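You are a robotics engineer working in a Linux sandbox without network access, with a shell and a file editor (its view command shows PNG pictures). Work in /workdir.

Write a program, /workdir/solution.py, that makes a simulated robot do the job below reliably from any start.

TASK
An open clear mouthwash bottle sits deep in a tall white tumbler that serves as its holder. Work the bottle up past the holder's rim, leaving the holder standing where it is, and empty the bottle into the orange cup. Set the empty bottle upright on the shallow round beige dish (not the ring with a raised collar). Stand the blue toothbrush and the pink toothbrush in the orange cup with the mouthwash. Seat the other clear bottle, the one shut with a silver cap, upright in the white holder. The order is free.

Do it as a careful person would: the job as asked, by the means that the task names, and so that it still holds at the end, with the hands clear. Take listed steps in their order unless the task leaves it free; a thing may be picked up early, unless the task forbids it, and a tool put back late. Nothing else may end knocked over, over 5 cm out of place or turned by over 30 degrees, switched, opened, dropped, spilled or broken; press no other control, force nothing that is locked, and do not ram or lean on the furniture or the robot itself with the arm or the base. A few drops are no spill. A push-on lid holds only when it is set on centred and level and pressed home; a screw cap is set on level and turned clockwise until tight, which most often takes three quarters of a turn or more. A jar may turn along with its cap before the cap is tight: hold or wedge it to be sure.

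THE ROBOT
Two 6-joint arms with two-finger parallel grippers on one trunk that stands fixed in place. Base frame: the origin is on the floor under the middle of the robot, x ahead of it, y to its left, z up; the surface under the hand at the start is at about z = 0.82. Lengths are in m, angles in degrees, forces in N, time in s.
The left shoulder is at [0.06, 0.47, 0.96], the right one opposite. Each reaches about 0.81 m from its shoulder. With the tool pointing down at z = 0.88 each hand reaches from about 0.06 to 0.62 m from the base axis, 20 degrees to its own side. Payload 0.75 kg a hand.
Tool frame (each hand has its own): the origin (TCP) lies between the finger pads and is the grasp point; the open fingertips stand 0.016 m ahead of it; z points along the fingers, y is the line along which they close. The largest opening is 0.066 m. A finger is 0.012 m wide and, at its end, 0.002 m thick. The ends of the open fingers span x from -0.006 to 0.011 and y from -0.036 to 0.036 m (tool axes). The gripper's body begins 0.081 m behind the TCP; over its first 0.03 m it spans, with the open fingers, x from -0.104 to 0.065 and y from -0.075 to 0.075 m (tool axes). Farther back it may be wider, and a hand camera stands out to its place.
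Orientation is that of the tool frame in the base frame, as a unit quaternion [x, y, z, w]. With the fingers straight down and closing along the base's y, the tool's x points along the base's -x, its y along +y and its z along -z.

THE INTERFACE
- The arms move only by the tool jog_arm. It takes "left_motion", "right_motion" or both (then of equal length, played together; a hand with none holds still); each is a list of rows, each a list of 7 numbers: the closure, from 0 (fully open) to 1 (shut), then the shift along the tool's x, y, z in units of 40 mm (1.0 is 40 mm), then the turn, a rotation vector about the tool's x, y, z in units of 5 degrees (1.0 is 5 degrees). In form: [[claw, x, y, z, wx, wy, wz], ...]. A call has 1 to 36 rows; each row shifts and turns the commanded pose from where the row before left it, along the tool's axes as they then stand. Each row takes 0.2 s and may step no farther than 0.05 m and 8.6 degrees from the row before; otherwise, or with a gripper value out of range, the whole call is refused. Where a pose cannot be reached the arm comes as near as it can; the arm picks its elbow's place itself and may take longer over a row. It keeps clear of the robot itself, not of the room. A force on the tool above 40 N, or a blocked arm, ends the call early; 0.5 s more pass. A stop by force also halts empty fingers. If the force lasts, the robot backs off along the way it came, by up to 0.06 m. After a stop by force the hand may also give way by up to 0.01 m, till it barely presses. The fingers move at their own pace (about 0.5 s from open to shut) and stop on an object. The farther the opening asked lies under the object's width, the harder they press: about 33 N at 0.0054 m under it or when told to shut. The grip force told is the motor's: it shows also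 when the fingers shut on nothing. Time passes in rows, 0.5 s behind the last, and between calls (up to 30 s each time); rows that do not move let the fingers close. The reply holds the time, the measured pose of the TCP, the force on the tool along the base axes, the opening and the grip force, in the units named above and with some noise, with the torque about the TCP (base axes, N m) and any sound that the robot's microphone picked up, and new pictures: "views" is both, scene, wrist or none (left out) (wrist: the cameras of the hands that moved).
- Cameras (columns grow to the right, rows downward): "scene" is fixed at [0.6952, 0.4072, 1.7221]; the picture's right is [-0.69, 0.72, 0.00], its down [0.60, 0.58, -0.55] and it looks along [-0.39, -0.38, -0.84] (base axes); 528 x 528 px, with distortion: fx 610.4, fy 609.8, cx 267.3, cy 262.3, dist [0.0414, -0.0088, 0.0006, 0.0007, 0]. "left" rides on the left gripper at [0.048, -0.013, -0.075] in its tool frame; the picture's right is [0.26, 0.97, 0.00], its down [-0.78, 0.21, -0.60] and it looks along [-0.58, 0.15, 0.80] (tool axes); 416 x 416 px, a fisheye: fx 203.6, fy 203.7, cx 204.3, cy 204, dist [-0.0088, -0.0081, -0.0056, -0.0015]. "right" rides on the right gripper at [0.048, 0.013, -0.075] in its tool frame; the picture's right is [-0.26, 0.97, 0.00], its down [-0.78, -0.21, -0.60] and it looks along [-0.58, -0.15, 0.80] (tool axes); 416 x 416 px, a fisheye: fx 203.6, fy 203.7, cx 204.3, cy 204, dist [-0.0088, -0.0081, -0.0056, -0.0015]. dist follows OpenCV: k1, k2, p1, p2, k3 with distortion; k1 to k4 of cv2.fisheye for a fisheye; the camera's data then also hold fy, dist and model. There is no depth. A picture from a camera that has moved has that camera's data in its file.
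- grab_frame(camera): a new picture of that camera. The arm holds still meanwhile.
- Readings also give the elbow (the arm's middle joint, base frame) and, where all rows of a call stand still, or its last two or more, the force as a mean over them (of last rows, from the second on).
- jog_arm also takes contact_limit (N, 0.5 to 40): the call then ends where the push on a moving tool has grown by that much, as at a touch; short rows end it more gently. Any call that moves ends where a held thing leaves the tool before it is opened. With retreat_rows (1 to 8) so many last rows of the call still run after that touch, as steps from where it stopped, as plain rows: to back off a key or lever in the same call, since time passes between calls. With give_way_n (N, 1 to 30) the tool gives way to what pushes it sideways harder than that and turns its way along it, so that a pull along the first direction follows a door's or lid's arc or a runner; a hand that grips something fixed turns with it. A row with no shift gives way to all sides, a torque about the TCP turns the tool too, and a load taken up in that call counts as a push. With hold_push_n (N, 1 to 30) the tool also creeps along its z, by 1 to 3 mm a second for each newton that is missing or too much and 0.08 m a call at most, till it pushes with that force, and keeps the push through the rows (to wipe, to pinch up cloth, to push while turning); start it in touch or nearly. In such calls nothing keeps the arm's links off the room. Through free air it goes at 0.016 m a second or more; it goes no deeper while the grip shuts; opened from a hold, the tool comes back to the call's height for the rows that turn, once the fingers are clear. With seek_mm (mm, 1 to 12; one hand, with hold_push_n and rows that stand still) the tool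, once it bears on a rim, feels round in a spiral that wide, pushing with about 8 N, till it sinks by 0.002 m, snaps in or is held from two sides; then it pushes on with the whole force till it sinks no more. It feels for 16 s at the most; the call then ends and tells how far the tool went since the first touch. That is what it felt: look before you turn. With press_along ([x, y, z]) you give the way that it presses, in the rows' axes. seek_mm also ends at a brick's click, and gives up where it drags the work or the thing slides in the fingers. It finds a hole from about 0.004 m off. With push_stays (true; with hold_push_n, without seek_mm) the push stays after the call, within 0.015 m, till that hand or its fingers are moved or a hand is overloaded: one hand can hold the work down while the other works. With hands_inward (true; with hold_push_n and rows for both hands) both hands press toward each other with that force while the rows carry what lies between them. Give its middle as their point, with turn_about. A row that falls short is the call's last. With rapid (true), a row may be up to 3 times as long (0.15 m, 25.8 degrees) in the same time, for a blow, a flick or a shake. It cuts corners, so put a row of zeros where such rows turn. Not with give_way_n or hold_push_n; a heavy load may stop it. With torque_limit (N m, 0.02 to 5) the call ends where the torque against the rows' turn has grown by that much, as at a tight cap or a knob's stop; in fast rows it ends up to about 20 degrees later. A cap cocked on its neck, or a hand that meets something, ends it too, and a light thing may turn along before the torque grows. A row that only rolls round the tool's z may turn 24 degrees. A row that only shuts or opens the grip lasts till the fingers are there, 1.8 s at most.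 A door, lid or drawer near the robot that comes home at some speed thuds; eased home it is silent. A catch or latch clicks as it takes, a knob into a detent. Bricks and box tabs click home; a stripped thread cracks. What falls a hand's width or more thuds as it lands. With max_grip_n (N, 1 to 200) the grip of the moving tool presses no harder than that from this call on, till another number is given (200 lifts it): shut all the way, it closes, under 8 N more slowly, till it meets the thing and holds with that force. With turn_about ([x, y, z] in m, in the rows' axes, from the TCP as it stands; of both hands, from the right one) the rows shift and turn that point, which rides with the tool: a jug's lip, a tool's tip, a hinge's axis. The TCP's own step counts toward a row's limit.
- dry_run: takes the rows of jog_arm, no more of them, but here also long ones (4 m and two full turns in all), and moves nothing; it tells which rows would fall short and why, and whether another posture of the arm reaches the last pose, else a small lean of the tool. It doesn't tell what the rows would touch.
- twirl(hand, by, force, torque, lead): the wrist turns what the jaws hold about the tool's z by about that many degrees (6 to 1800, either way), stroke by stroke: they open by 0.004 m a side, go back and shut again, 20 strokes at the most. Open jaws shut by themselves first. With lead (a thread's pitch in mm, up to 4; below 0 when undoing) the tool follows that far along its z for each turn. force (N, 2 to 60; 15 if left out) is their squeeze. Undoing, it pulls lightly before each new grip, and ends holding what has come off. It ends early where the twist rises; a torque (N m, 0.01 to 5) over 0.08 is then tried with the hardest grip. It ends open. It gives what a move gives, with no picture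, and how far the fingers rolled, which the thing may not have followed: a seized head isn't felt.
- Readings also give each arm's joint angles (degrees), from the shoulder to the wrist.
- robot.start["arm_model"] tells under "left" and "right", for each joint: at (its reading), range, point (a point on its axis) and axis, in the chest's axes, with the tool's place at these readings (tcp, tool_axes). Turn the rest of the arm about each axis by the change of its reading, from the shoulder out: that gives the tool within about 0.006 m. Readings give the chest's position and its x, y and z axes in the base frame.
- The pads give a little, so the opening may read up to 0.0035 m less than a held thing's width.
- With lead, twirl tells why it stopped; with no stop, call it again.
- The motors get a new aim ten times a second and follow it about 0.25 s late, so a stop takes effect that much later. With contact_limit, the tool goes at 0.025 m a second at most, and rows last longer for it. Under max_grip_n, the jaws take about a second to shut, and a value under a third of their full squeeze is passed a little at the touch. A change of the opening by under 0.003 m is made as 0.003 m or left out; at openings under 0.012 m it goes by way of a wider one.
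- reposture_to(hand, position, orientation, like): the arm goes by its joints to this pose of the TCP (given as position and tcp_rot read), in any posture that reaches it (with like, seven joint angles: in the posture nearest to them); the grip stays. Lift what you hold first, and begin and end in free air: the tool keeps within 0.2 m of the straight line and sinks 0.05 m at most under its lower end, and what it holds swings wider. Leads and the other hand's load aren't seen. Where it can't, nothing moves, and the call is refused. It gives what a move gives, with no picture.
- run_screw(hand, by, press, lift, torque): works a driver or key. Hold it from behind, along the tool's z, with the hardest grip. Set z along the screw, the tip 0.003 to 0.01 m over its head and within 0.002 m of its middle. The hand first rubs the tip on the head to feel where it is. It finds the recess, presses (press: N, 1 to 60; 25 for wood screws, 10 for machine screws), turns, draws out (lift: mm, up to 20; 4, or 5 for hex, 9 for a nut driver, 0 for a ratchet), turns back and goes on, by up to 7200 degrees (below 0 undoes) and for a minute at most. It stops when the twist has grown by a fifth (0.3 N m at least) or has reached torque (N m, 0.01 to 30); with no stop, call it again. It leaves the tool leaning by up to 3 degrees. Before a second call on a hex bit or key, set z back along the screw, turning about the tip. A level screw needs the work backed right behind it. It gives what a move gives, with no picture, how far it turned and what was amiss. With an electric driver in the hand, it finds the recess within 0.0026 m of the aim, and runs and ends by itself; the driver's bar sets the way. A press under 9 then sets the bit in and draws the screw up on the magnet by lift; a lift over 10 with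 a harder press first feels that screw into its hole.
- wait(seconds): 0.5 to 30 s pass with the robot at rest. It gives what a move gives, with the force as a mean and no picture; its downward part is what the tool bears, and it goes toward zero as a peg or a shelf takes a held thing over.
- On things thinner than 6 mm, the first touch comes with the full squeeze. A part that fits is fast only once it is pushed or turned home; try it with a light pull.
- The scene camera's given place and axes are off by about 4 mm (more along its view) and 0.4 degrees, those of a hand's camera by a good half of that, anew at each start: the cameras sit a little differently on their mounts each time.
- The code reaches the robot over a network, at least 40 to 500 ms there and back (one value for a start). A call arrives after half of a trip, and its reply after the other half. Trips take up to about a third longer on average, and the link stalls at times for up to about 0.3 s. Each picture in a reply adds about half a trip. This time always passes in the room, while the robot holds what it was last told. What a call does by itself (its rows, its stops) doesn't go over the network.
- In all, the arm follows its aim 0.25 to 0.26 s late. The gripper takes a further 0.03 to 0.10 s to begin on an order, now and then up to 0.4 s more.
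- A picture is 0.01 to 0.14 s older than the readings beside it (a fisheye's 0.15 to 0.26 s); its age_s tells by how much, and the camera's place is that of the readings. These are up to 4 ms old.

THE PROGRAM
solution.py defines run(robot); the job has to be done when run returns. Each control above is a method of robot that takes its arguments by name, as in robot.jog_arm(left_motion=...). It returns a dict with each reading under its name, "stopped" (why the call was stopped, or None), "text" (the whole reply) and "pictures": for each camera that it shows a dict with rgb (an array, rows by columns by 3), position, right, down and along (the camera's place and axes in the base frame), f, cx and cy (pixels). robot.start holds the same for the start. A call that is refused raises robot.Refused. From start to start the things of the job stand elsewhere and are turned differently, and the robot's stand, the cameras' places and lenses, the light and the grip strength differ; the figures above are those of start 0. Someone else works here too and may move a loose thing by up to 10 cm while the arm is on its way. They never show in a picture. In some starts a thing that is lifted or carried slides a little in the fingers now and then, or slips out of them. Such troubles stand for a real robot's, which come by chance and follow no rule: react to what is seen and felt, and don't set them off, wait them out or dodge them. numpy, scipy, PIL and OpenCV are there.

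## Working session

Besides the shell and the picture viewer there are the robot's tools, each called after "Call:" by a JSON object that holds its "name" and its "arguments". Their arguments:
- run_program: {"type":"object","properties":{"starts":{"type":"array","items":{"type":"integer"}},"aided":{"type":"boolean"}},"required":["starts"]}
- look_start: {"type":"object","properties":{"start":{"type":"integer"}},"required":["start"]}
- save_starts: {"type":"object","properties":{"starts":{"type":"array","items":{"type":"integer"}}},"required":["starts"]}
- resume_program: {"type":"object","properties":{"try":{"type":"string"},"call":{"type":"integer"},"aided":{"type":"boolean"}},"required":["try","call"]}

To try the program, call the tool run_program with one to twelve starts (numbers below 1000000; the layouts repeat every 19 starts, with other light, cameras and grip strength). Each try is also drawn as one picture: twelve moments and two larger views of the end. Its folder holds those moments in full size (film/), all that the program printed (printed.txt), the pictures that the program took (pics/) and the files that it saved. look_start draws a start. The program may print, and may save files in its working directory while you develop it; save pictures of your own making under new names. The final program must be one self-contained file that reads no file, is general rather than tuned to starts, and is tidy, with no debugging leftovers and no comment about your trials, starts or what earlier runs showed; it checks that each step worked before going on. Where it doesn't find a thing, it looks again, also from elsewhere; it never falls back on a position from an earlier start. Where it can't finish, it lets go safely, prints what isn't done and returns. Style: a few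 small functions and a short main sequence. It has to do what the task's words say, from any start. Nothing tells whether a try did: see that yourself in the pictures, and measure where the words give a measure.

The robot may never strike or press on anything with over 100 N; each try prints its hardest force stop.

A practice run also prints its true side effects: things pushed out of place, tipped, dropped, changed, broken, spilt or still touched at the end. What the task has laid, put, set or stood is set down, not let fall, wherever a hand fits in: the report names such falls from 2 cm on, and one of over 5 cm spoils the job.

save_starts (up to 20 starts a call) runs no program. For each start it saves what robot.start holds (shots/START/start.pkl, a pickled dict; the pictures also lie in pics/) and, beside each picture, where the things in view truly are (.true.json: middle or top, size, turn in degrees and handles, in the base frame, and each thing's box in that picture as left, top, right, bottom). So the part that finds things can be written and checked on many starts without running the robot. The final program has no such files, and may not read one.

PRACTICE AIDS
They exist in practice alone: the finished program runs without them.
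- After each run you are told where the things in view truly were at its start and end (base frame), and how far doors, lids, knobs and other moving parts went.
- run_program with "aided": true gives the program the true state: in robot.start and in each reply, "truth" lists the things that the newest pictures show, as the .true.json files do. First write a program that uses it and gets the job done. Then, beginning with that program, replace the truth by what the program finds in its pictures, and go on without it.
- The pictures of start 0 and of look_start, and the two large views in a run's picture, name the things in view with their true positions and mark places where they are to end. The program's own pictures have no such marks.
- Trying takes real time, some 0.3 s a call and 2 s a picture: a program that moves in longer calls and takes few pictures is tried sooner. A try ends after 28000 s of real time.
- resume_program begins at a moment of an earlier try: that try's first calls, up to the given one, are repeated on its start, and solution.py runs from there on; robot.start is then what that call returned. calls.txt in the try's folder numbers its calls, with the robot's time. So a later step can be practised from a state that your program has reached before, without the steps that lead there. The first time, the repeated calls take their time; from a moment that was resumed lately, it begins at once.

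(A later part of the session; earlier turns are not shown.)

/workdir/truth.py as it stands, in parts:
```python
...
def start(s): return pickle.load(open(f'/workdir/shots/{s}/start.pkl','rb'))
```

View /workdir/v/a.png

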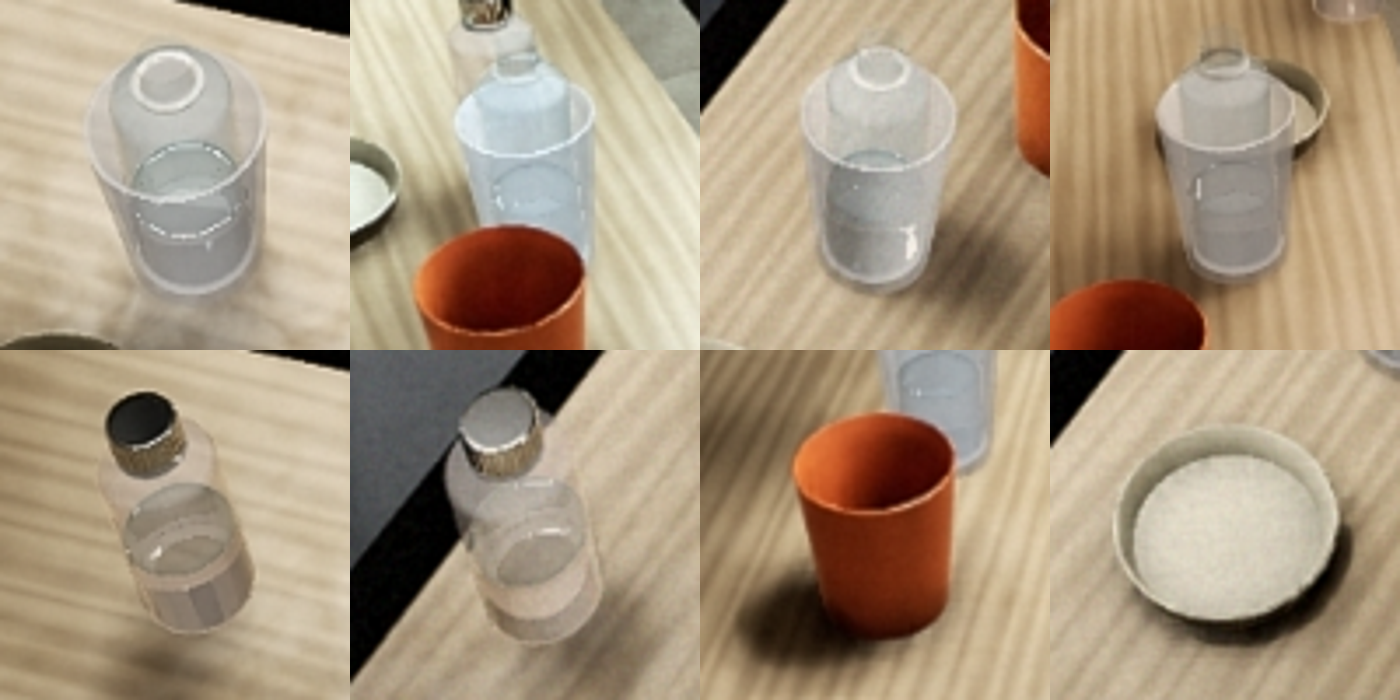

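View /workdir/v/b.png

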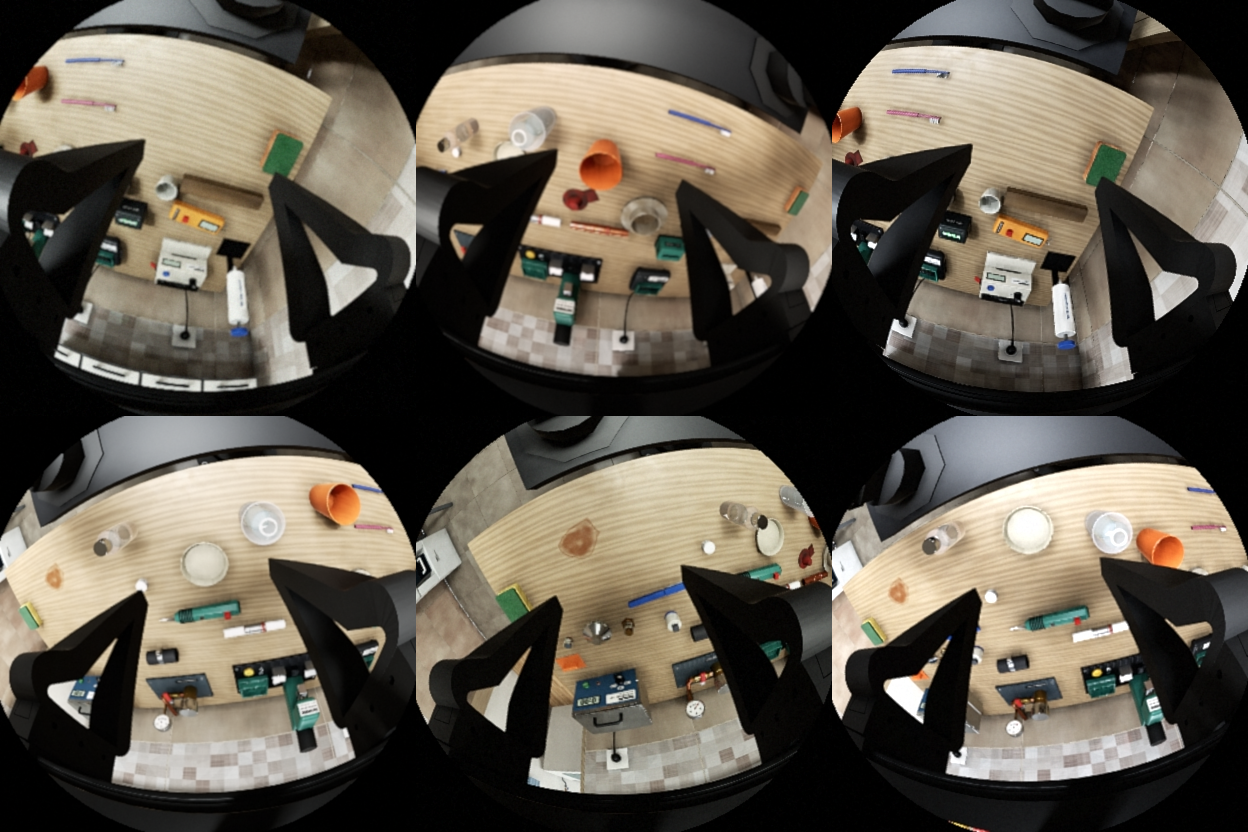

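```bash
cd /workdir; cat > geo.py <<'E'
import numpy as np, json, pickle
from scipy.spatial.transform import Rotation as Rot
from scipy.optimize import least_squares
def project(pic, P, pos=None, R=None):
    if pos is None: pos=np.array(pic['position'])
    if R is None: R=np.array([pic['right'],pic['down'],pic['along']]).T
    c=(np.asarray(P)-pos)@R
    k=pic['dist']
    if pic['model']=='fisheye':
        r=np.hypot(c[...,0],c[...,1])+1e-12; th=np.arctan2(r,c[...,2]); t2=th*th
        d=th*(1+t2*(k[0]+t2*(k[1]+t2*(k[2]+t2*k[3]))))/r
        x,y=c[...,0]*d,c[...,1]*d
    else:
        x,y=c[...,0]/c[...,2],c[...,1]/c[...,2]; r2=x*x+y*y
        g=1+r2*(k[0]+r2*(k[1]+r2*k[4]))
        x,y=x*g+2*k[2]*x*y+k[3]*(r2+2*x*x), y*g+k[2]*(r2+2*y*y)+2*k[3]*x*y
    return np.stack([pic['cx']+pic['f']*x,pic['cy']+pic['fy']*y],-1)
def camR(pic): return Rot.from_matrix(np.array([pic['right'],pic['down'],pic['along']]).T).as_matrix()
A=np.linspace(0,2*np.pi,48,endpoint=False)
def rings(c,prof): return np.concatenate([np.stack([c[0]+r*np.cos(A),c[1]+r*np.sin(A),np.full_like(A,c[2]+z)],1) for r,z in prof])
PROF={'bleed cup':[(.030,0),(.04,.09)],'toothbrush tumbler':[(.028,0),(.036,.098)],'soil pipe dust cap':[(.046,0),(.05,.017)],
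 'lid':[(.014,0),(.014,.016)],'face toner bottle':[(.024,0),(.024,.095),(.012,.11),(.012,.123)],'mouthwash bottle':[(.024,0),(.024,.105),(.012,.122),(.012,.138)]}
def pts(t):
    if t['name'] in PROF and 'centre' in t and t['tilt']<3: return rings([*t['centre'][:2],t['foot_top_z'][0]],PROF[t['name']])
def box(uv): return np.r_[uv.min(0),uv.max(0)]
E
python3 - <<'E'
from geo import *; from truth import *
np.set_printoptions(precision=1,suppress=True,linewidth=200)
for s in [0,3,7]:
  d=start(s)
  for c in ['scene','right']:
    pic=d['pictures'][c]
    for t in json.load(open(f'shots/{s}/pics/000_{c}.true.json'))['things']:
        P=pts(t)
        if P is not None: print(s,c,t['name'],t['box'],box(project(pic,P))-t['box'])
E
```

```text
0 scene mouthwash bottle [174, 218, 209, 281] [3.6 1.2 3.8 3.7]
0 scene bleed cup [215, 265, 266, 332] [2.4 2.7 3.2 1.2]
0 scene soil pipe dust cap [74, 226, 132, 276] [2.4 3.  2.4 3.5]
0 scene face toner bottle [119, 122, 153, 175] [ 2.3 -3.7  2.8  4. ]
0 scene lid [121, 113, 138, 131] [2.4 3.3 2.9 3. ]
0 scene toothbrush tumbler [169, 222, 214, 286] [2.1 2.2 1.9 2.2]
0 scene lid [46, 208, 64, 225] [2.8 2.2 3.  2.7]
0 right mouthwash bottle [243, 124, 276, 168] [-9.6  8.3 -7.3 12.3]
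0 right bleed cup [287, 105, 341, 155] [ -4.3  17.1 -10.4  14.6]
0 right soil pipe dust cap [180, 164, 222, 201] [-10.4   8.6  -9.7   9.5]
0 right face toner bottle [96, 120, 137, 162] [-7.8  5.6 -7.3  3. ]
0 right lid [94, 145, 112, 165] [-7.5  3.4 -7.9  1.9]
0 right toothbrush tumbler [238, 118, 283, 169] [-6.7 11.8 -9.5 10.4]
0 right lid [150, 192, 162, 205] [-10.6   7.6 -10.7   7.1]
3 scene mouthwash bottle [152, 197, 187, 257] [ 1.3 -3.3  1.2 -0.9]
3 scene bleed cup [200, 263, 249, 327] [ 0.8 -2.5  1.1 -4.4]
3 scene soil pipe dust cap [79, 197, 134, 243] [ 0.3 -3.1 -0.5 -2.4]
3 scene face toner bottle [114, 109, 147, 160] [-0.9 -9.4 -0.4 -2.2]
3 scene lid [115, 101, 132, 117] [ 0.  -3.3 -0.3 -2.3]
3 scene toothbrush tumbler [147, 202, 190, 262] [ 0.3 -3.3  0.7 -2.6]
3 scene lid [62, 161, 78, 177] [-0.4 -2.3  0.2 -2.1]
3 right mouthwash bottle [242, 88, 284, 127] [-6.   3.5 -7.9  1. ]
3 right bleed cup [300, 53, 370, 118] [  4.   14.3 -14.7  -8.2]
3 right soil pipe dust cap [180, 126, 230, 171] [-2.4  5.7 -4.6  4.8]
3 right face toner bottle [95, 102, 139, 141] [-3.1  9.4 -4.5  7.4]
3 right lid [92, 121, 113, 142] [-1.9  9.8 -4.3  7.8]
3 right toothbrush tumbler [237, 83, 289, 132] [-3.4  6.4 -8.2  1.1]
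3 right lid [136, 163, 149, 176] [-2.3  6.5 -2.2  7.3]
7 scene mouthwash bottle [308, 282, 334, 341] [-1.1  2.7  0.1  4.1]
7 scene bleed cup [371, 280, 412, 334] [0.7 2.8 0.8 2.6]
7 scene soil pipe dust cap [296, 363, 348, 411] [-1.3  3.4  0.2  3.9]
7 scene face toner bottle [233, 353, 260, 403] [-1.1 -4.1 -0.4  3.8]
7 scene lid [237, 345, 254, 362] [-0.1  1.9 -0.8  3.6]
7 scene toothbrush tumbler [304, 290, 340, 345] [-0.8  2.5 -0.3  3.2]
7 scene lid [231, 429, 247, 449] [-1.2  2.9 -0.7  2.8]
7 right mouthwash bottle [351, 49, 412, 113] [23.6 35.9  5.7  2.2]
7 right bleed cup [382, 76, 414, 122] [17.7 30.7 12.9 18.2]
7 right soil pipe dust cap [333, 95, 374, 145] [12.2 20.1  0.7  7.7]
7 right face toner bottle [300, 80, 350, 119] [11.8 13.4  8.8  7.1]
7 right lid [333, 94, 355, 117] [11.1 14.5  5.5  9.1]
7 right toothbrush tumbler [346, 44, 412, 114] [26.5 39.1 -2.   3.9]
7 right lid [285, 124, 300, 138] [6.5 7.3 5.5 7.5]
```

```bash
cd /workdir; cat > solution.py <<'E'
import numpy as np, pickle
from scipy.spatial.transform import Rotation as Rot
np.set_printoptions(precision=4,suppress=True,linewidth=200)
def ori(az,pitch,roll=0):
    # tool z at azimuth az, pitched down by pitch; x down/back
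    return (Rot.from_euler('z',az,degrees=True)*Rot.from_euler('y',90+pitch,degrees=True)*Rot.from_euler('z',roll,degrees=True))
LOG=[]
class Arm:
    def __init__(s,robot,side):
        s.r=robot; s.side=side; s.p=np.array(robot.start[side+'_position']); s.R=Rot.from_quat(robot.start[side+'_tcp_rot']); s.c=0
    def go(s,p,R,c=None,views='none',step=.035,hold=2,**k):
        if c is not None: s.c=c
        p=np.array(p,float); dv=(s.R.inv()*R).as_rotvec()
        n=max(1,int(np.ceil(max(np.linalg.norm(p-s.p)/step,np.degrees(np.linalg.norm(dv))/7))))
        rows=[]; Rc=s.R
        for i in range(n):
            rows.append([s.c,*(Rc.inv().apply((p-s.p)/n)/.04),*(np.degrees(dv/n)/5)]); Rc=Rc*Rot.from_rotvec(dv/n)
        rows+=[[s.c,0,0,0,0,0,0]]*hold
        r=s.r.jog_arm(**{s.side+'_motion':[[float(x) for x in a] for a in rows]},views=views,**k)
        s.p,s.R=p,R
        e=np.array(r[s.side+'_position'])-p; er=np.degrees((Rot.from_quat(r[s.side+'_tcp_rot'])*R.inv()).as_rotvec())
        print(s.side,'t',r['t'],'cmd',p,'err',e*1000,er.round(2),'F',r[s.side+'_force'],'q',r[s.side+'_joint angles'],r['stopped'])
        LOG.append((s.side,p,R.as_quat(),r))
        return r
def run(robot):
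    R=Arm(robot,'right'); L=Arm(robot,'left')
    T={t['name']:np.array(t['centre']) for t in robot.start['truth'] if 'centre' in t and 'size' in t} if isinstance(robot.start['truth'],list) else None
    print(type(robot.start['truth']))
    H=T['toothbrush tumbler']; To=T['face toner bottle']; C=T['bleed cup']; D=T['soil pipe dust cap']
    r=R.go(R.p,R.R); print(r['text'])
    R.go(R.p,R.R); R.go(R.p,R.R)
    L.go([.3,.35,1.15],ori(-20,90))
    R.go([H[0],H[1],1.12],ori(55,90),views='both')
    R.go([H[0],H[1],1.05],ori(55,90),views='wrist')
    R.go([H[0],H[1],1.0],ori(55,90),views='both')
    R.go([H[0],H[1],1.1],ori(55,90))
    R.go([H[0]-.04,H[1]-.05,1.08],ori(55,50),views='wrist')
    R.go([H[0]-.04,H[1]-.05,1.0],ori(55,40),views='both')
    R.go([H[0]-.06,H[1]-.03,1.0],ori(25,30))
    R.go([H[0]-.055,H[1]-.025,.96],ori(25,15),views='both')
    R.go([H[0]-.06,H[1]-.03,1.1],ori(25,40))
    R.go([To[0],To[1],1.1],ori(35,90),views='wrist')
    R.go([To[0],To[1],1.0],ori(35,90),views='both')
    R.go([D[0],D[1],1.1],ori(35,90),views='wrist')
    R.go([D[0],D[1],1.0],ori(35,90),views='both')
    R.go([D[0],D[1],1.1],ori(35,90))
    R.go([.3,-.35,1.15],ori(20,90),views='wrist')
    L.go([.36,.25,1.05],ori(-20,90),views='both')
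    L.go([.36,.25,1.05],ori(90,90),views='both')
    L.go([.36,.27,.92],ori(90,90),views='both')
    L.go([.36,.27,1.05],ori(90,90))
    L.go([.36,.25,1.05],ori(-50,90))
    L.go([C[0]-.03,C[1]+.04,1.03],ori(-50,40),views='both')
    L.go([C[0]-.03,C[1]+.04,1.03],ori(-50,10),c=1,views='both')
    L.go([C[0]-.03,C[1]+.04,1.03],ori(-50,10,90),c=.5,views='both')
    pickle.dump((robot.start,LOG),open('log.pkl','wb'))
E
```

```text
(no output)
```

Call:
{"name": "run_program", "arguments": {"starts": [0], "aided": true}}

```text
start 0: the program ran to its end; ended at 67 s after 27 calls; force stops 0; side effects: none; picture: runs/002_start0/film.png
truly, at the start (base frame, m): mouthwash bottle middle [0.37, -0.07, 0.894], turned 90.0 degrees; bleed cup middle [0.374, 0.047, 0.865], turned 179.0 degrees; soil pipe dust cap middle [0.458, -0.213, 0.828], turned 97.0 degrees; toothbrush middle [0.314, 0.257, 0.825], turned 162.0 degrees; bleed cup top [0.374, 0.047, 0.824], turned 179.0 degrees; toothbrush middle [0.414, 0.257, 0.825], turned 161.0 degrees; face toner bottle middle [0.281, -0.327, 0.881], turned 124.0 degrees; tumbler top [0.37, -0.07, 0.825], turned 90.0 degrees; lid middle [0.281, -0.327, 0.938], turned 124.0 degrees; toothbrush tumbler middle [0.37, -0.07, 0.869], turned 90.0 degrees; screwdriver switch middle [0.573, -0.16, 0.862], slid to 0.0 (shut 0.0, open 0.014); flush valve flapper middle [0.565, 0.027, 0.835], turned 120.0 degrees; lid middle [0.47, -0.34, 0.828], turned 90.0 degrees; cordless screwdriver middle [0.571, -0.23, 0.837], turned 90.0 degrees
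truly, at the end (base frame, m): mouthwash bottle middle [0.37, -0.07, 0.894], turned 90.0 degrees; bleed cup middle [0.374, 0.047, 0.865], turned 179.0 degrees; soil pipe dust cap middle [0.458, -0.213, 0.828], turned 97.0 degrees; toothbrush middle [0.314, 0.257, 0.825], turned 162.0 degrees; bleed cup top [0.374, 0.047, 0.824], turned 179.0 degrees; toothbrush middle [0.414, 0.257, 0.825], turned 161.0 degrees; face toner bottle middle [0.281, -0.327, 0.881], turned 124.0 degrees; tumbler top [0.37, -0.07, 0.825], turned 90.0 degrees; lid middle [0.281, -0.327, 0.938], turned 124.0 degrees; toothbrush tumbler middle [0.37, -0.07, 0.869], turned 90.0 degrees; flush valve flapper middle [0.565, 0.027, 0.835], turned 120.0 degrees; toilet floor flange middle [0.585, 0.2, 0.84], turned 90.0 degrees; copper press joint middle [0.65, 0.09, 0.833], turned -90.0 degrees; screwdriver switch middle [0.573, -0.16, 0.862], slid to 0.0 (shut 0.0, open 0.014); battery pack middle [0.58, 0.35, 0.851], turned 90.0 degrees; multilayer press joint middle [0.65, -0.1, 0.833], turned -90.0 degrees
truly, parts that move: screwdriver switch slides from 0 (shut) to 14 (open) mm: 0 at the start, 0 to 0 on the way, 0 at the end
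.    6.3] [  0.09  -0.13 -12.24] F [-0.2, -14.2, -0.3] q [81.4, 2.8, 0.0, 117.4, -71.4, 58.4, 109.1] None
right t 23.9 cmd [ 0.315 -0.095  0.96 ] err [-27.4  -0.8  10.4] [  0.96  -0.08 -12.43] F [1.9, 3.5, 5.8] q [83.2, 13.2, 0.0, 123.2, -93.8, 65.9, 135.5] None
right t 26.4 cmd [ 0.31 -0.1   1.1 ] err [-29.7   3.1  -3.9] [ -1.4   -0.08 -11.7 ] F [-1.3, -0.9, -9.8] q [78.1, -1.7, 0.0, 98.6, -48.9, 67.3, 77.5] None
right t 29.2 cmd [ 0.281 -0.327  1.1  ] err [-75.6  12.9   6.6] [  0.51  -0.08 -12.04] F [5.1, 6.9, 5.3] q [46.7, -27.1, 0.0, 107.1, 0.3, 99.7, 23.8] None
right t 31.2 cmd [ 0.281 -0.327  1.   ] err [-75.3  12.4   7.9] [  0.65  -0.16 -12.04] F [3.0, 4.2, 6.0] q [46.5, -27.5, 0.0, 126.3, 0.3, 80.6, 23.5] None
right t 34.3 cmd [ 0.458 -0.213  1.1  ] err [-63.3 -27.8   7.6] [  0.55   0.17 -12.04] F [-15.4, -9.0, -12.2] q [34.1, 10.2, 0.0, 67.8, 0.5, 101.9, 11.3] None
right t 36.2 cmd [ 0.458 -0.213  1.   ] err [-60.  -25.5   5.7] [  0.4    0.25 -12.04] F [5.4, 3.8, 7.0] q [34.1, 10.2, 0.0, 87.3, 0.5, 82.4, 11.2] None
right t 38.3 cmd [ 0.458 -0.213  1.1  ] err [-59.3 -27.3   7.9] [  0.55   0.17 -12.04] F [-15.8, -9.8, -12.6] q [33.9, 11.0, 0.0, 66.7, 0.6, 102.2, 11.1] None
right t 41.0 cmd [ 0.3  -0.35  1.15] err [-80.5   9.3   4.5] [  0.57   0.1  -11.98] F [8.8, 4.1, 9.1] q [38.5, -26.2, 0.0, 97.0, 0.5, 108.8, 30.6] None
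left t 43.3 cmd [0.36 0.25 1.05] err [-5.6  5.3  1.1] [-0.3   0.29 -0.04] F [-10.1, 8.7, -6.0] q [35.9, 1.0, 0.0, 90.6, 0.5, 88.5, 15.8] None
left t 48.0 cmd [0.36 0.25 1.05] err [-2.   2.3  2.3] [-0.49  0.   -0.32] F [-4.5, 3.8, -0.4] q [35.9, 1.6, 0.0, 89.6, 0.5, 88.5, 125.5] None
left t 50.3 cmd [0.36 0.27 0.92] err [-0.5 -0.3  7.6] [-0.89 -0.57  0.16] F [2.1, -3.1, 7.3] q [33.5, 4.9, 0.0, 110.0, 0.6, 64.2, 123.4] None
left t 52.7 cmd [0.36 0.27 1.05] err [  0.1   0.9 -10.4] [0.08 1.22 0.16] F [-1.4, 1.4, -9.4] q [33.2, 0.9, 0.0, 92.8, 0.6, 87.3, 123.3] None
left t 58.1 cmd [0.36 0.25 1.05] err [-3.1  1.5  1.2] [-0.51 -0.01 -0.05] F [-7.1, 5.2, -4.1] q [36.1, 1.6, 0.0, 89.9, 0.4, 88.3, -13.9] None
left t 61.0 cmd [0.344 0.087 1.03 ] err [0.8 1.6 7.3] [-0.24 -0.3   0.08] F [3.4, -2.2, 6.3] q [54.9, -3.9, 0.0, 113.1, -11.0, 21.0, 13.3] None
left t 62.7 cmd [0.344 0.087 1.03 ] err [ 2.5  0.4 -4. ] [15.29 13.05  0.4 ] F [7.2, -12.2, 0.3] q [55.2, -3.9, 0.0, 121.1, -57.7, 5.7, 60.5] None
left t 67.0 cmd [0.344 0.087 1.03 ] err [-0.3 -0.9 -4.5] [15.06 12.84 -0.12] F [4.4, -3.4, -2.4] q [55.5, -4.0, 0.0, 121.6, -63.9, 5.3, -23.5] None
```

```bash
cd /workdir; ls runs/002_start0 runs/002_start0/*/ | tr '\n' ' '; head -48 runs/002_start0/printed.txt | cut -c1-220; head -8 runs/002_start0/calls.txt | cut -c1-200
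```

```text
runs/002_start0: calls.txt film film.png log.pkl pics printed.txt solution.py  runs/002_start0/film/: 00_0s.png 01_7s.png 02_13s.png 03_20s.png 04_29s.png 05_31s.png 06_43s.png 07_48s.png 08_58s.png 09_61s.png 10_67s.png 11_67s.png  runs/002_start0/pics/: 000_left.json 000_left.png 000_right.json 000_right.png 000_scene.json 000_scene.png 006_right.json 006_right.png 006_scene.json 006_scene.png 007_right.json 007_right.png 008_right.json 008_right.png 008_scene.json 008_scene.png 010_right.json 010_right.png 011_right.json 011_right.png 011_scene.json 011_scene.png 013_right.json 013_right.png 013_scene.json 013_scene.png 015_right.json 015_right.png 017_right.json 017_right.png 017_scene.json 017_scene.png 018_right.json 018_right.png 019_right.json 019_right.png 019_scene.json 019_scene.png 021_right.json 021_right.png 022_left.json 022_left.png 022_scene.json 022_scene.png 023_left.json 023_left.png 023_scene.json 023_scene.png 024_left.json 024_left.png 024_scene.json 024_scene.png 028_left.json 028_left.png 028_scene.json 028_scene.png 029_left.json 029_left.png 029_scene.json 029_scene.png 030_left.json 030_left.png 030_scene.json 030_scene.png <class 'list'>
right t 1.3 cmd [ 0.2611 -0.1253  1.1565] err [-0.2  0.   0. ] [ 0.11  0.11 -0.  ] F [0.5, 1.6, 0.4] q [59.7, 12.9, 0.0, 54.2, 0.1, 113.6, 59.6] None
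t: 1.3
left_position: [0.2789, 0.0812, 1.1562]
left_tcp_rot: [0.001, 1.0, 0.005, -0.004]
left_force: [-10.6, 17.1, -16.2]
left_mean force: [-9.87, 16.25, -16.15]
left_torque: [-0.36, -0.26, 0.04]
left_width: 0.066
left_grip_force: 0.0
left_joint angles: [60.6, 28.4, 0.0, 29.4, 0.2, 123.0, 60.6]
left_elbow: [0.156, 0.3, 1.1961]
right_position: [0.2609, -0.1253, 1.1565]
right_tcp_rot: [-0.001, 1.0, -0.004, -0.003]
right_force: [0.5, 1.6, 0.4]
right_mean force: [-0.53, 0.69, 0.77]
right_torque: [-0.03, -0.11, -0.03]
right_width: 0.066
right_grip_force: 0.1
right_joint angles: [59.7, 12.9, 0.0, 54.2, 0.1, 113.6, 59.6]
right_elbow: [0.1231, -0.362, 1.2389]
right joints allow a turn about the tool's z of: [110.0, -230.0]
chest position: [-0.0002, -0.0, 0.96]
chest axes: [[1.0, 0.0, 0.0], [0.0, 1.0, 0.0], [0.0, 0.0, 1.0]]
right t 2.7 cmd [ 0.2611 -0.1253  1.1565] err [-0.1  0.   0. ] [ 0.11  0.11 -0.  ] F [-0.1, 2.0, -0.1] q [59.7, 12.9, 0.0, 54.2, 0.1, 113.6, 59.6] None
right t 4.2 cmd [ 0.2611 -0.1253  1.1565] err [ 0.  -0.1 -0.1] [ 0.11  0.11 -0.12] F [-0.3, 0.7, 0.4] q [59.7, 12.9, 0.0, 54.2, 0.1, 113.6, 59.6] None
left t 7.0 cmd [0.3  0.35 1.15] err [ 0.7  2.9 -4.4] [-0.35  0.64 -0.04] F [11.2, -6.3, 9.5] q [25.6, -15.0, 0.0, 89.5, 0.6, 106.0, 5.7] None
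right t 9.3 cmd [ 0.37 -0.07  1.12] err [-26.7 -12.5  13. ] [  0.62  -0.45 -12.18] F [-1.3, -0.8, 1.7] q [53.9, 39.3, 0.0, 14.3, -0.1, 125.7, 11.0] None
right t 11.4 cmd [ 0.37 -0.07  1.05] err [-24.2 -11.1  -4.1] [ -1.34   0.59 -12.18] F [15.4, 23.2, 10.0] q [53.7, 27.6, 0.0, 53.3, -0.1, 100.6, 10.8] None
right t 13.1 cmd [ 0.37 -0.07  1.  ] err [-24.  -10.4  -5.8] [ -1.34   0.59 -12.08] F [12.7, 18.0, 4.3] q [53.8, 26.8, 0.0, 64.6, -0.1, 90.1, 10.8] None
right t 15.2 cmd [ 0.37 -0.07  1.1 ] err [-25.1 -12.3   8.6] [  0.21  -0.15 -12.18] F [-16.7, -23.1, -17.1] q [53.7, 31.2, 0.0, 34.6, -0.1, 113.9, 10.9] None
right t 17.6 cmd [ 0.33 -0.12  1.08] err [-32.8  -2.    2.1] [ -0.6    0.56 -12.04] F [7.5, 12.3, 6.0] q [61.0, -11.0, 0.0, 106.5, -15.3, 47.8, 24.6] None
right t 19.6 cmd [ 0.33 -0.12  1.  ] err [-32.9  -3.9  12.8] [  0.84  -0.48 -12.3 ] F [1.0, 1.9, 7.2] q [62.8, -11.5, 0.0, 126.5, -45.1, 22.0, 56.1] None
right t 22.1 cmd [ 0.31 -0.1   1.  ] err [-30.9  -2.    6.3] [  0.09  -0.13 -12.24] F [-0.2, -14.2, -0.3] q [81.4, 2.8, 0.0, 117.4, -71.4, 58.4, 109.1] None
right t 23.9 cmd [ 0.315 -0.095  0.96 ] err [-27.4  -0.8  10.4] [  0.96  -0.08 -12.43] F [1.9, 3.5, 5.8] q [83.2, 13.2, 0.0, 123.2, -93.8, 65.9, 135.5] None
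right t 26.4 cmd [ 0.31 -0.1   1.1 ] err [-29.7   3.1  -3.9] [ -1.4   -0.08 -11.7 ] F [-1.3, -0.9, -9.8] q [78.1, -1.7, 0.0, 98.6, -48.9, 67.3, 77.5] None
right t 29.2 cmd [ 0.281 -0.327  1.1  ] err [-75.6  12.9   6.6] [  0.51  -0.08 -12.04] F [5.1, 6.9, 5.3] q [46.7, -27.1, 0.0, 107.1, 0.3, 99.7, 23.8] None
right t 31.2 cmd [ 0.281 -0.327  1.   ] err [-75.3  12.4   7.9] [  0.65  -0.16 -12.04] F [3.0, 4.2, 6.0] q [46.5, -27.5, 0.0, 126.3, 0.3, 80.6, 23.5] None
right t 34.3 cmd [ 0.458 -0.213  1.1  ] err [-63.3 -27.8   7.6] [  0.55   0.17 -12.04] F [-15.4, -9.0, -12.2] q [34.1, 10.2, 0.0, 67.8, 0.5, 101.9, 11.3] None
right t 36.2 cmd [ 0.458 -0.213  1.   ] err [-60.  -25.5   5.7] [  0.4    0.25 -12.04] F [5.4, 3.8, 7.0] q [34.1, 10.2, 0.0, 87.3, 0.5, 82.4, 11.2] None
right t 38.3 cmd [ 0.458 -0.213  1.1  ] err [-59.3 -27.3   7.9] [  0.55   0.17 -12.04] F [-15.8, -9.8, -12.6] q [33.9, 11.0, 0.0, 66.7, 0.6, 102.2, 11.1] None
right t 41.0 cmd [ 0.3  -0.35  1.15] err [-80.5   9.3   4.5] [  0.57   0.1  -11.98] F [8.8, 4.1, 9.1] q [38.5, -26.2, 0.0, 97.0, 0.5, 108.8, 30.6] None
left t 43.3 cmd [0.36 0.25 1.05] err [-5.6  5.3  1.1] [-0.3   0.29 -0.04] F [-10.1, 8.7, -6.0] q [35.9, 1.0, 0.0, 90.6, 0.5, 88.5, 15.8] None
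left t 48.0 cmd [0.36 0.25 1.05] err [-2.   2.3  2.3] [-0.49  0.   -0.32] F [-4.5, 3.8, -0.4] q [35.9, 1.6, 0.0, 89.6, 0.5, 88.5, 125.5] None
left t 50.3 cmd [0.36 0.27 0.92] err [-0.5 -0.3  7.6] [-0.89 -0.57  0.16] F [2.1, -3.1, 7.3] q [33.5, 4.9, 0.0, 110.0, 0.6, 64.2, 123.4] None
left t 52.7 cmd [0.36 0.27 1.05] err [  0.1   0.9 -10.4] [0.08 1.22 0.16] F [-1.4, 1.4, -9.4] q [33.2, 0.9, 0.0, 92.8, 0.6, 87.3, 123.3] None
left t 58.1 cmd [0.36 0.25 1.05] err [-3.1  1.5  1.2] [-0.51 -0.01 -0.05] F [-7.1, 5.2, -4.1] q [36.1, 1.6, 0.0, 89.9, 0.4, 88.3, -13.9] None
left t 61.0 cmd [0.344 0.087 1.03 ] err [0.8 1.6 7.3] [-0.24 -0.3   0.08] F [3.4, -2.2, 6.3] q [54.9, -3.9, 0.0, 113.1, -11.0, 21.0, 13.3] None
1 1.3 s jog_arm
2 2.7 s jog_arm
3 4.2 s jog_arm
4 7.0 s jog_arm
5 9.3 s jog_arm
6 11.4 s jog_arm
7 13.1 s jog_arm
8 15.2 s jog_arm
```

```bash
cd /workdir; cat > mont.py <<'E'
import sys
from PIL import Image, ImageDraw
def mont(files,out,cols=3,size=None,crop=None):
    ims=[Image.open(f).convert('RGB') if isinstance(f,str) else Image.fromarray(f) for f in files]
    if crop: ims=[i.crop(crop) for i in ims]
    size=size or ims[0].size[0]
    h=int(size*ims[0].size[1]/ims[0].size[0])
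    M=Image.new('RGB',(size*cols,h*((len(ims)+cols-1)//cols)))
    for k,i in enumerate(ims):
        i=i.resize((size,h),Image.BICUBIC)
        if isinstance(files[k],str): ImageDraw.Draw(i).text((2,2),files[k].split('/')[-1],fill=(255,255,0))
        M.paste(i,(size*(k%cols),h*(k//cols)))
    M.save(out)
if __name__=='__main__':
    mont(sys.argv[4:],sys.argv[1],int(sys.argv[2]),int(sys.argv[3]))
E
P=runs/002_start0/pics; python3 mont.py v/a.png 3 480 $P/008_right.png $P/011_right.png $P/013_right.png $P/017_right.png $P/019_right.png $P/024_left.png $P/028_left.png $P/029_left.png $P/030_left.png;  python3 mont.py v/b.png 3 480 $P/013_scene.png $P/029_scene.png $P/030_scene.png
```

```text
(no output)
```

View /workdir/v/a.png

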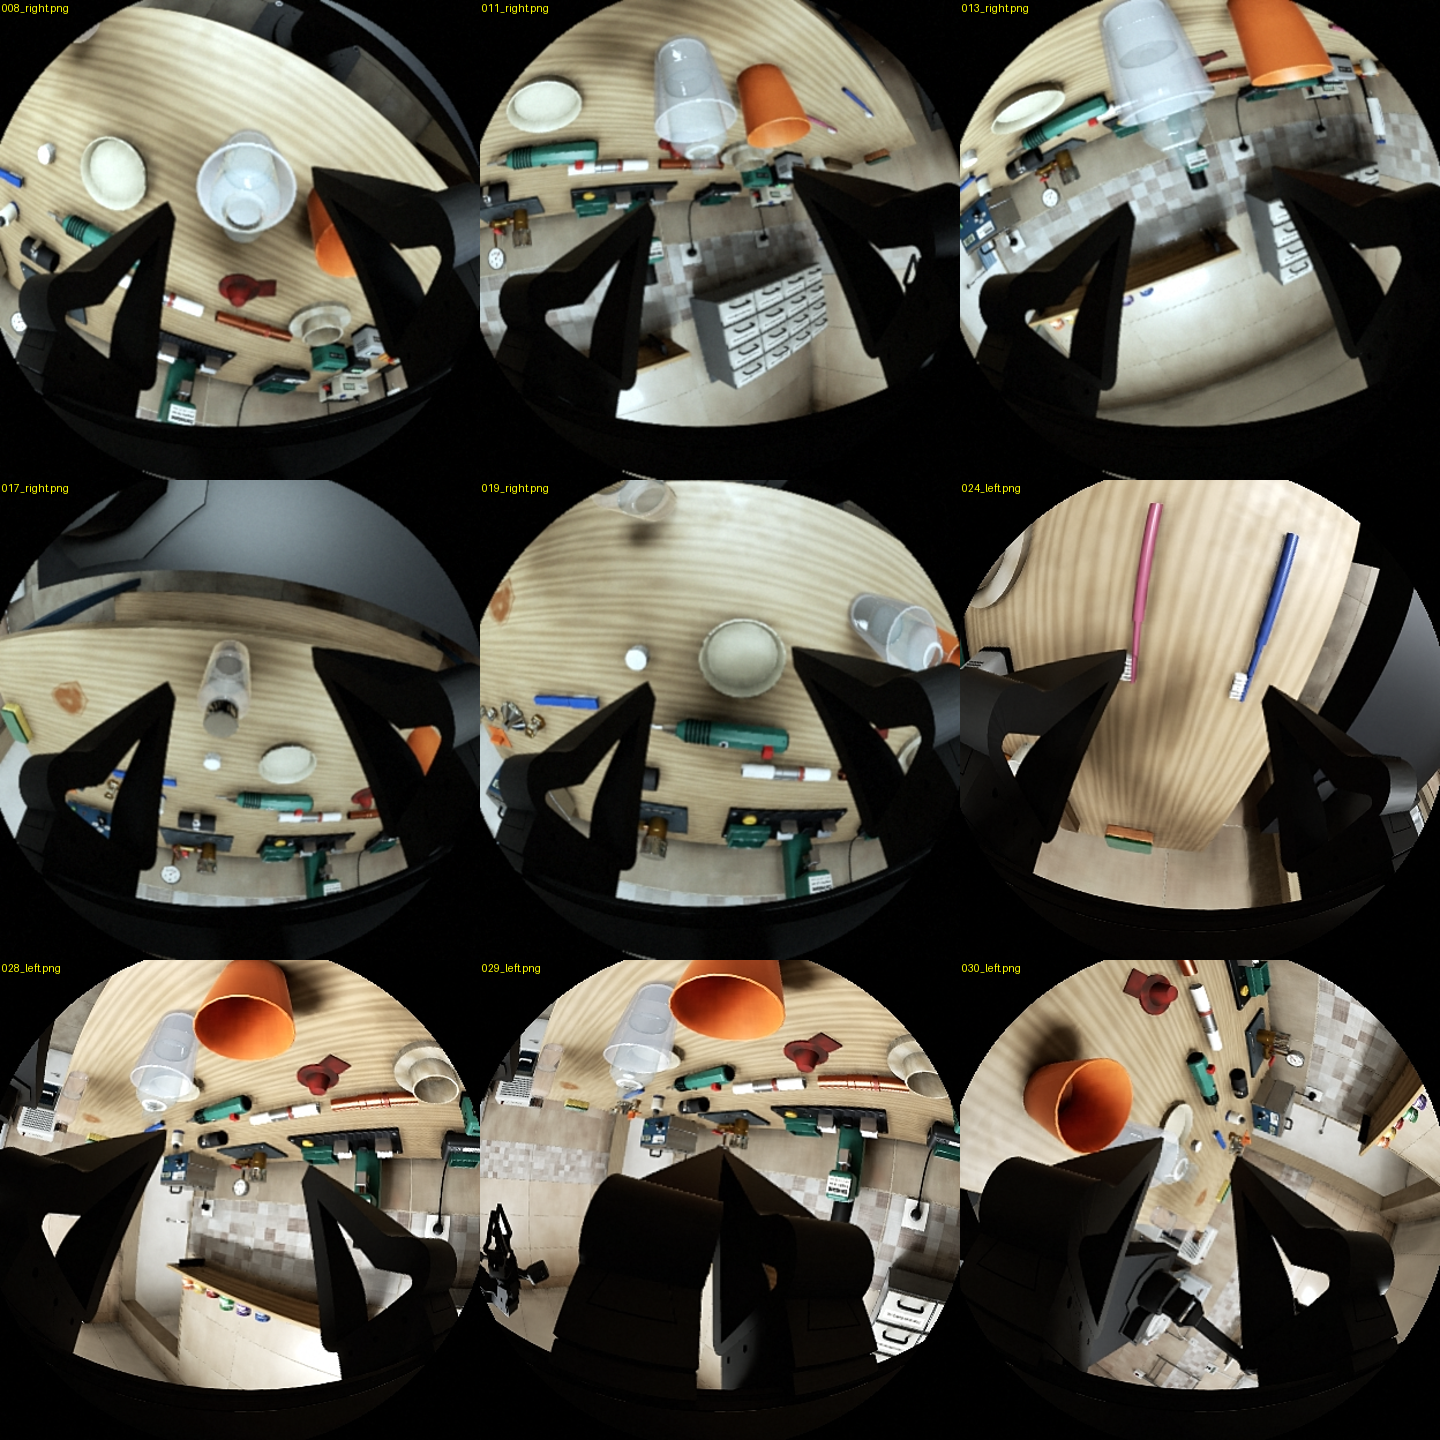

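View /workdir/v/b.png

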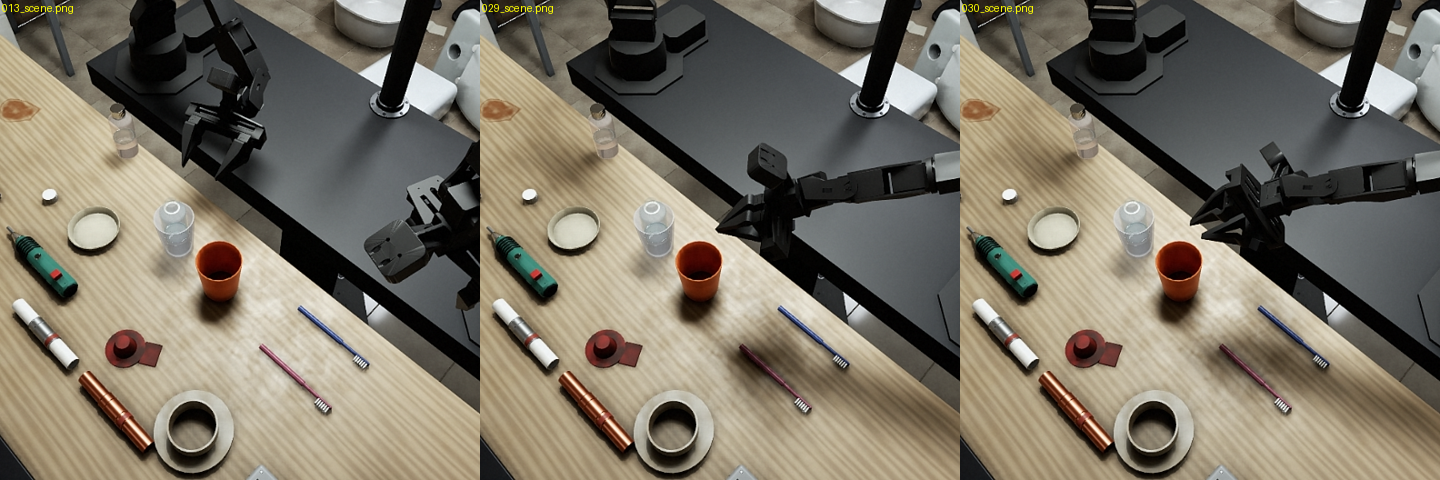

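```bash
cd /workdir; python3 - <<'E'
from PIL import Image
P='runs/002_start0/pics/'
C=[('008_right',214,165,65),('011_right',185,90,70),('013_right',175,85,85),('017_right',195,180,55),('019_right',228,155,55),('029_left',135,75,60)]
M=Image.new('RGB',(1350,900))
for k,(f,x,y,r) in enumerate(C):
    M.paste(Image.open(P+f+'.png').crop((x-r,y-r,x+r,y+r)).resize((450,450),Image.BICUBIC).rotate(180),(450*(k%3),450*(k//3)))
M.save('v/a.png')
E
python3 - <<'E'
import pickle
s,L=pickle.load(open('/workdir/runs/002_start0/log.pkl','rb'))
print(L[4][3]['text'][:100]); print([l for l in L[4][3]['text'].split('\n') if 'left' not in l[:5] and 'right_' not in l][:12]); print(L[4][3].keys())
print([l[:300] for l in L[-2][3]['text'].split('\n') if 'left_' not in l[:5] and 'right_' not in l][:12])
print([t for t in L[-2][3]['truth']][:2])
E
```

```text
t: 9.3
left_position: [0.3006, 0.3532, 1.1453]
left_tcp_rot: [0.173, 0.985, -0.004, -0.005]
left_for
['t: 9.3', 'right hand out of reach, approached as far as the arm can: row 7 (row 7: joint 5 at its end (1 is at the shoulder); short by 0.013 m and 5.0 degrees)', "right joints allow a turn about the tool's z of: [160.0, -180.0]", 'chest position: [-0.0002, -0.0, 0.96]', 'chest axes: [[1.0, 0.0, 0.0], [0.0, 1.0, 0.0], [0.0, 0.0, 1.0]]']
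dict_keys(['stopped', 'text', 't', 'left_position', 'left_tcp_rot', 'left_force', 'left_torque', 'left_width', 'left_grip_force', 'left_joint angles', 'left_elbow', 'right_position', 'right_tcp_rot', 'right_force', 'right_torque', 'right_width', 'right_grip_force', 'right_joint angles', 'right_elbow', 'right hand out of reach, approached as far as the arm can', "right joints allow a turn about the tool's z of", 'chest position', 'chest axes', 'truth', 'pictures'])
['t: 62.7', "left hand out of reach, approached as far as the arm can: row 3 (row 3: the arm can't take that pose from this posture; short by 0.001 m and 5.0 degrees)", "left joints allow a turn about the tool's z of: [250.0, -120.0]", 'chest position: [-0.0002, -0.0, 0.96]', 'chest axes: [[1.0, 0.0, 0.0], [0.0, 1.0, 0.0], [0.0, 0.0, 1.0]]']
[{'name': 'mouthwash bottle', 'centre': [0.37, -0.07, 0.894], 'size': [0.048, 0.048, 0.138], 'yaw': 90.0, 'tilt': 0, 'foot_top_z': [0.825, 0.963]}, {'name': 'bleed cup', 'centre': [0.374, 0.047, 0.865], 'size': [0.08, 0.078, 0.09], 'yaw': 179.0, 'tilt': 0, 'foot_top_z': [0.82, 0.91]}]
```

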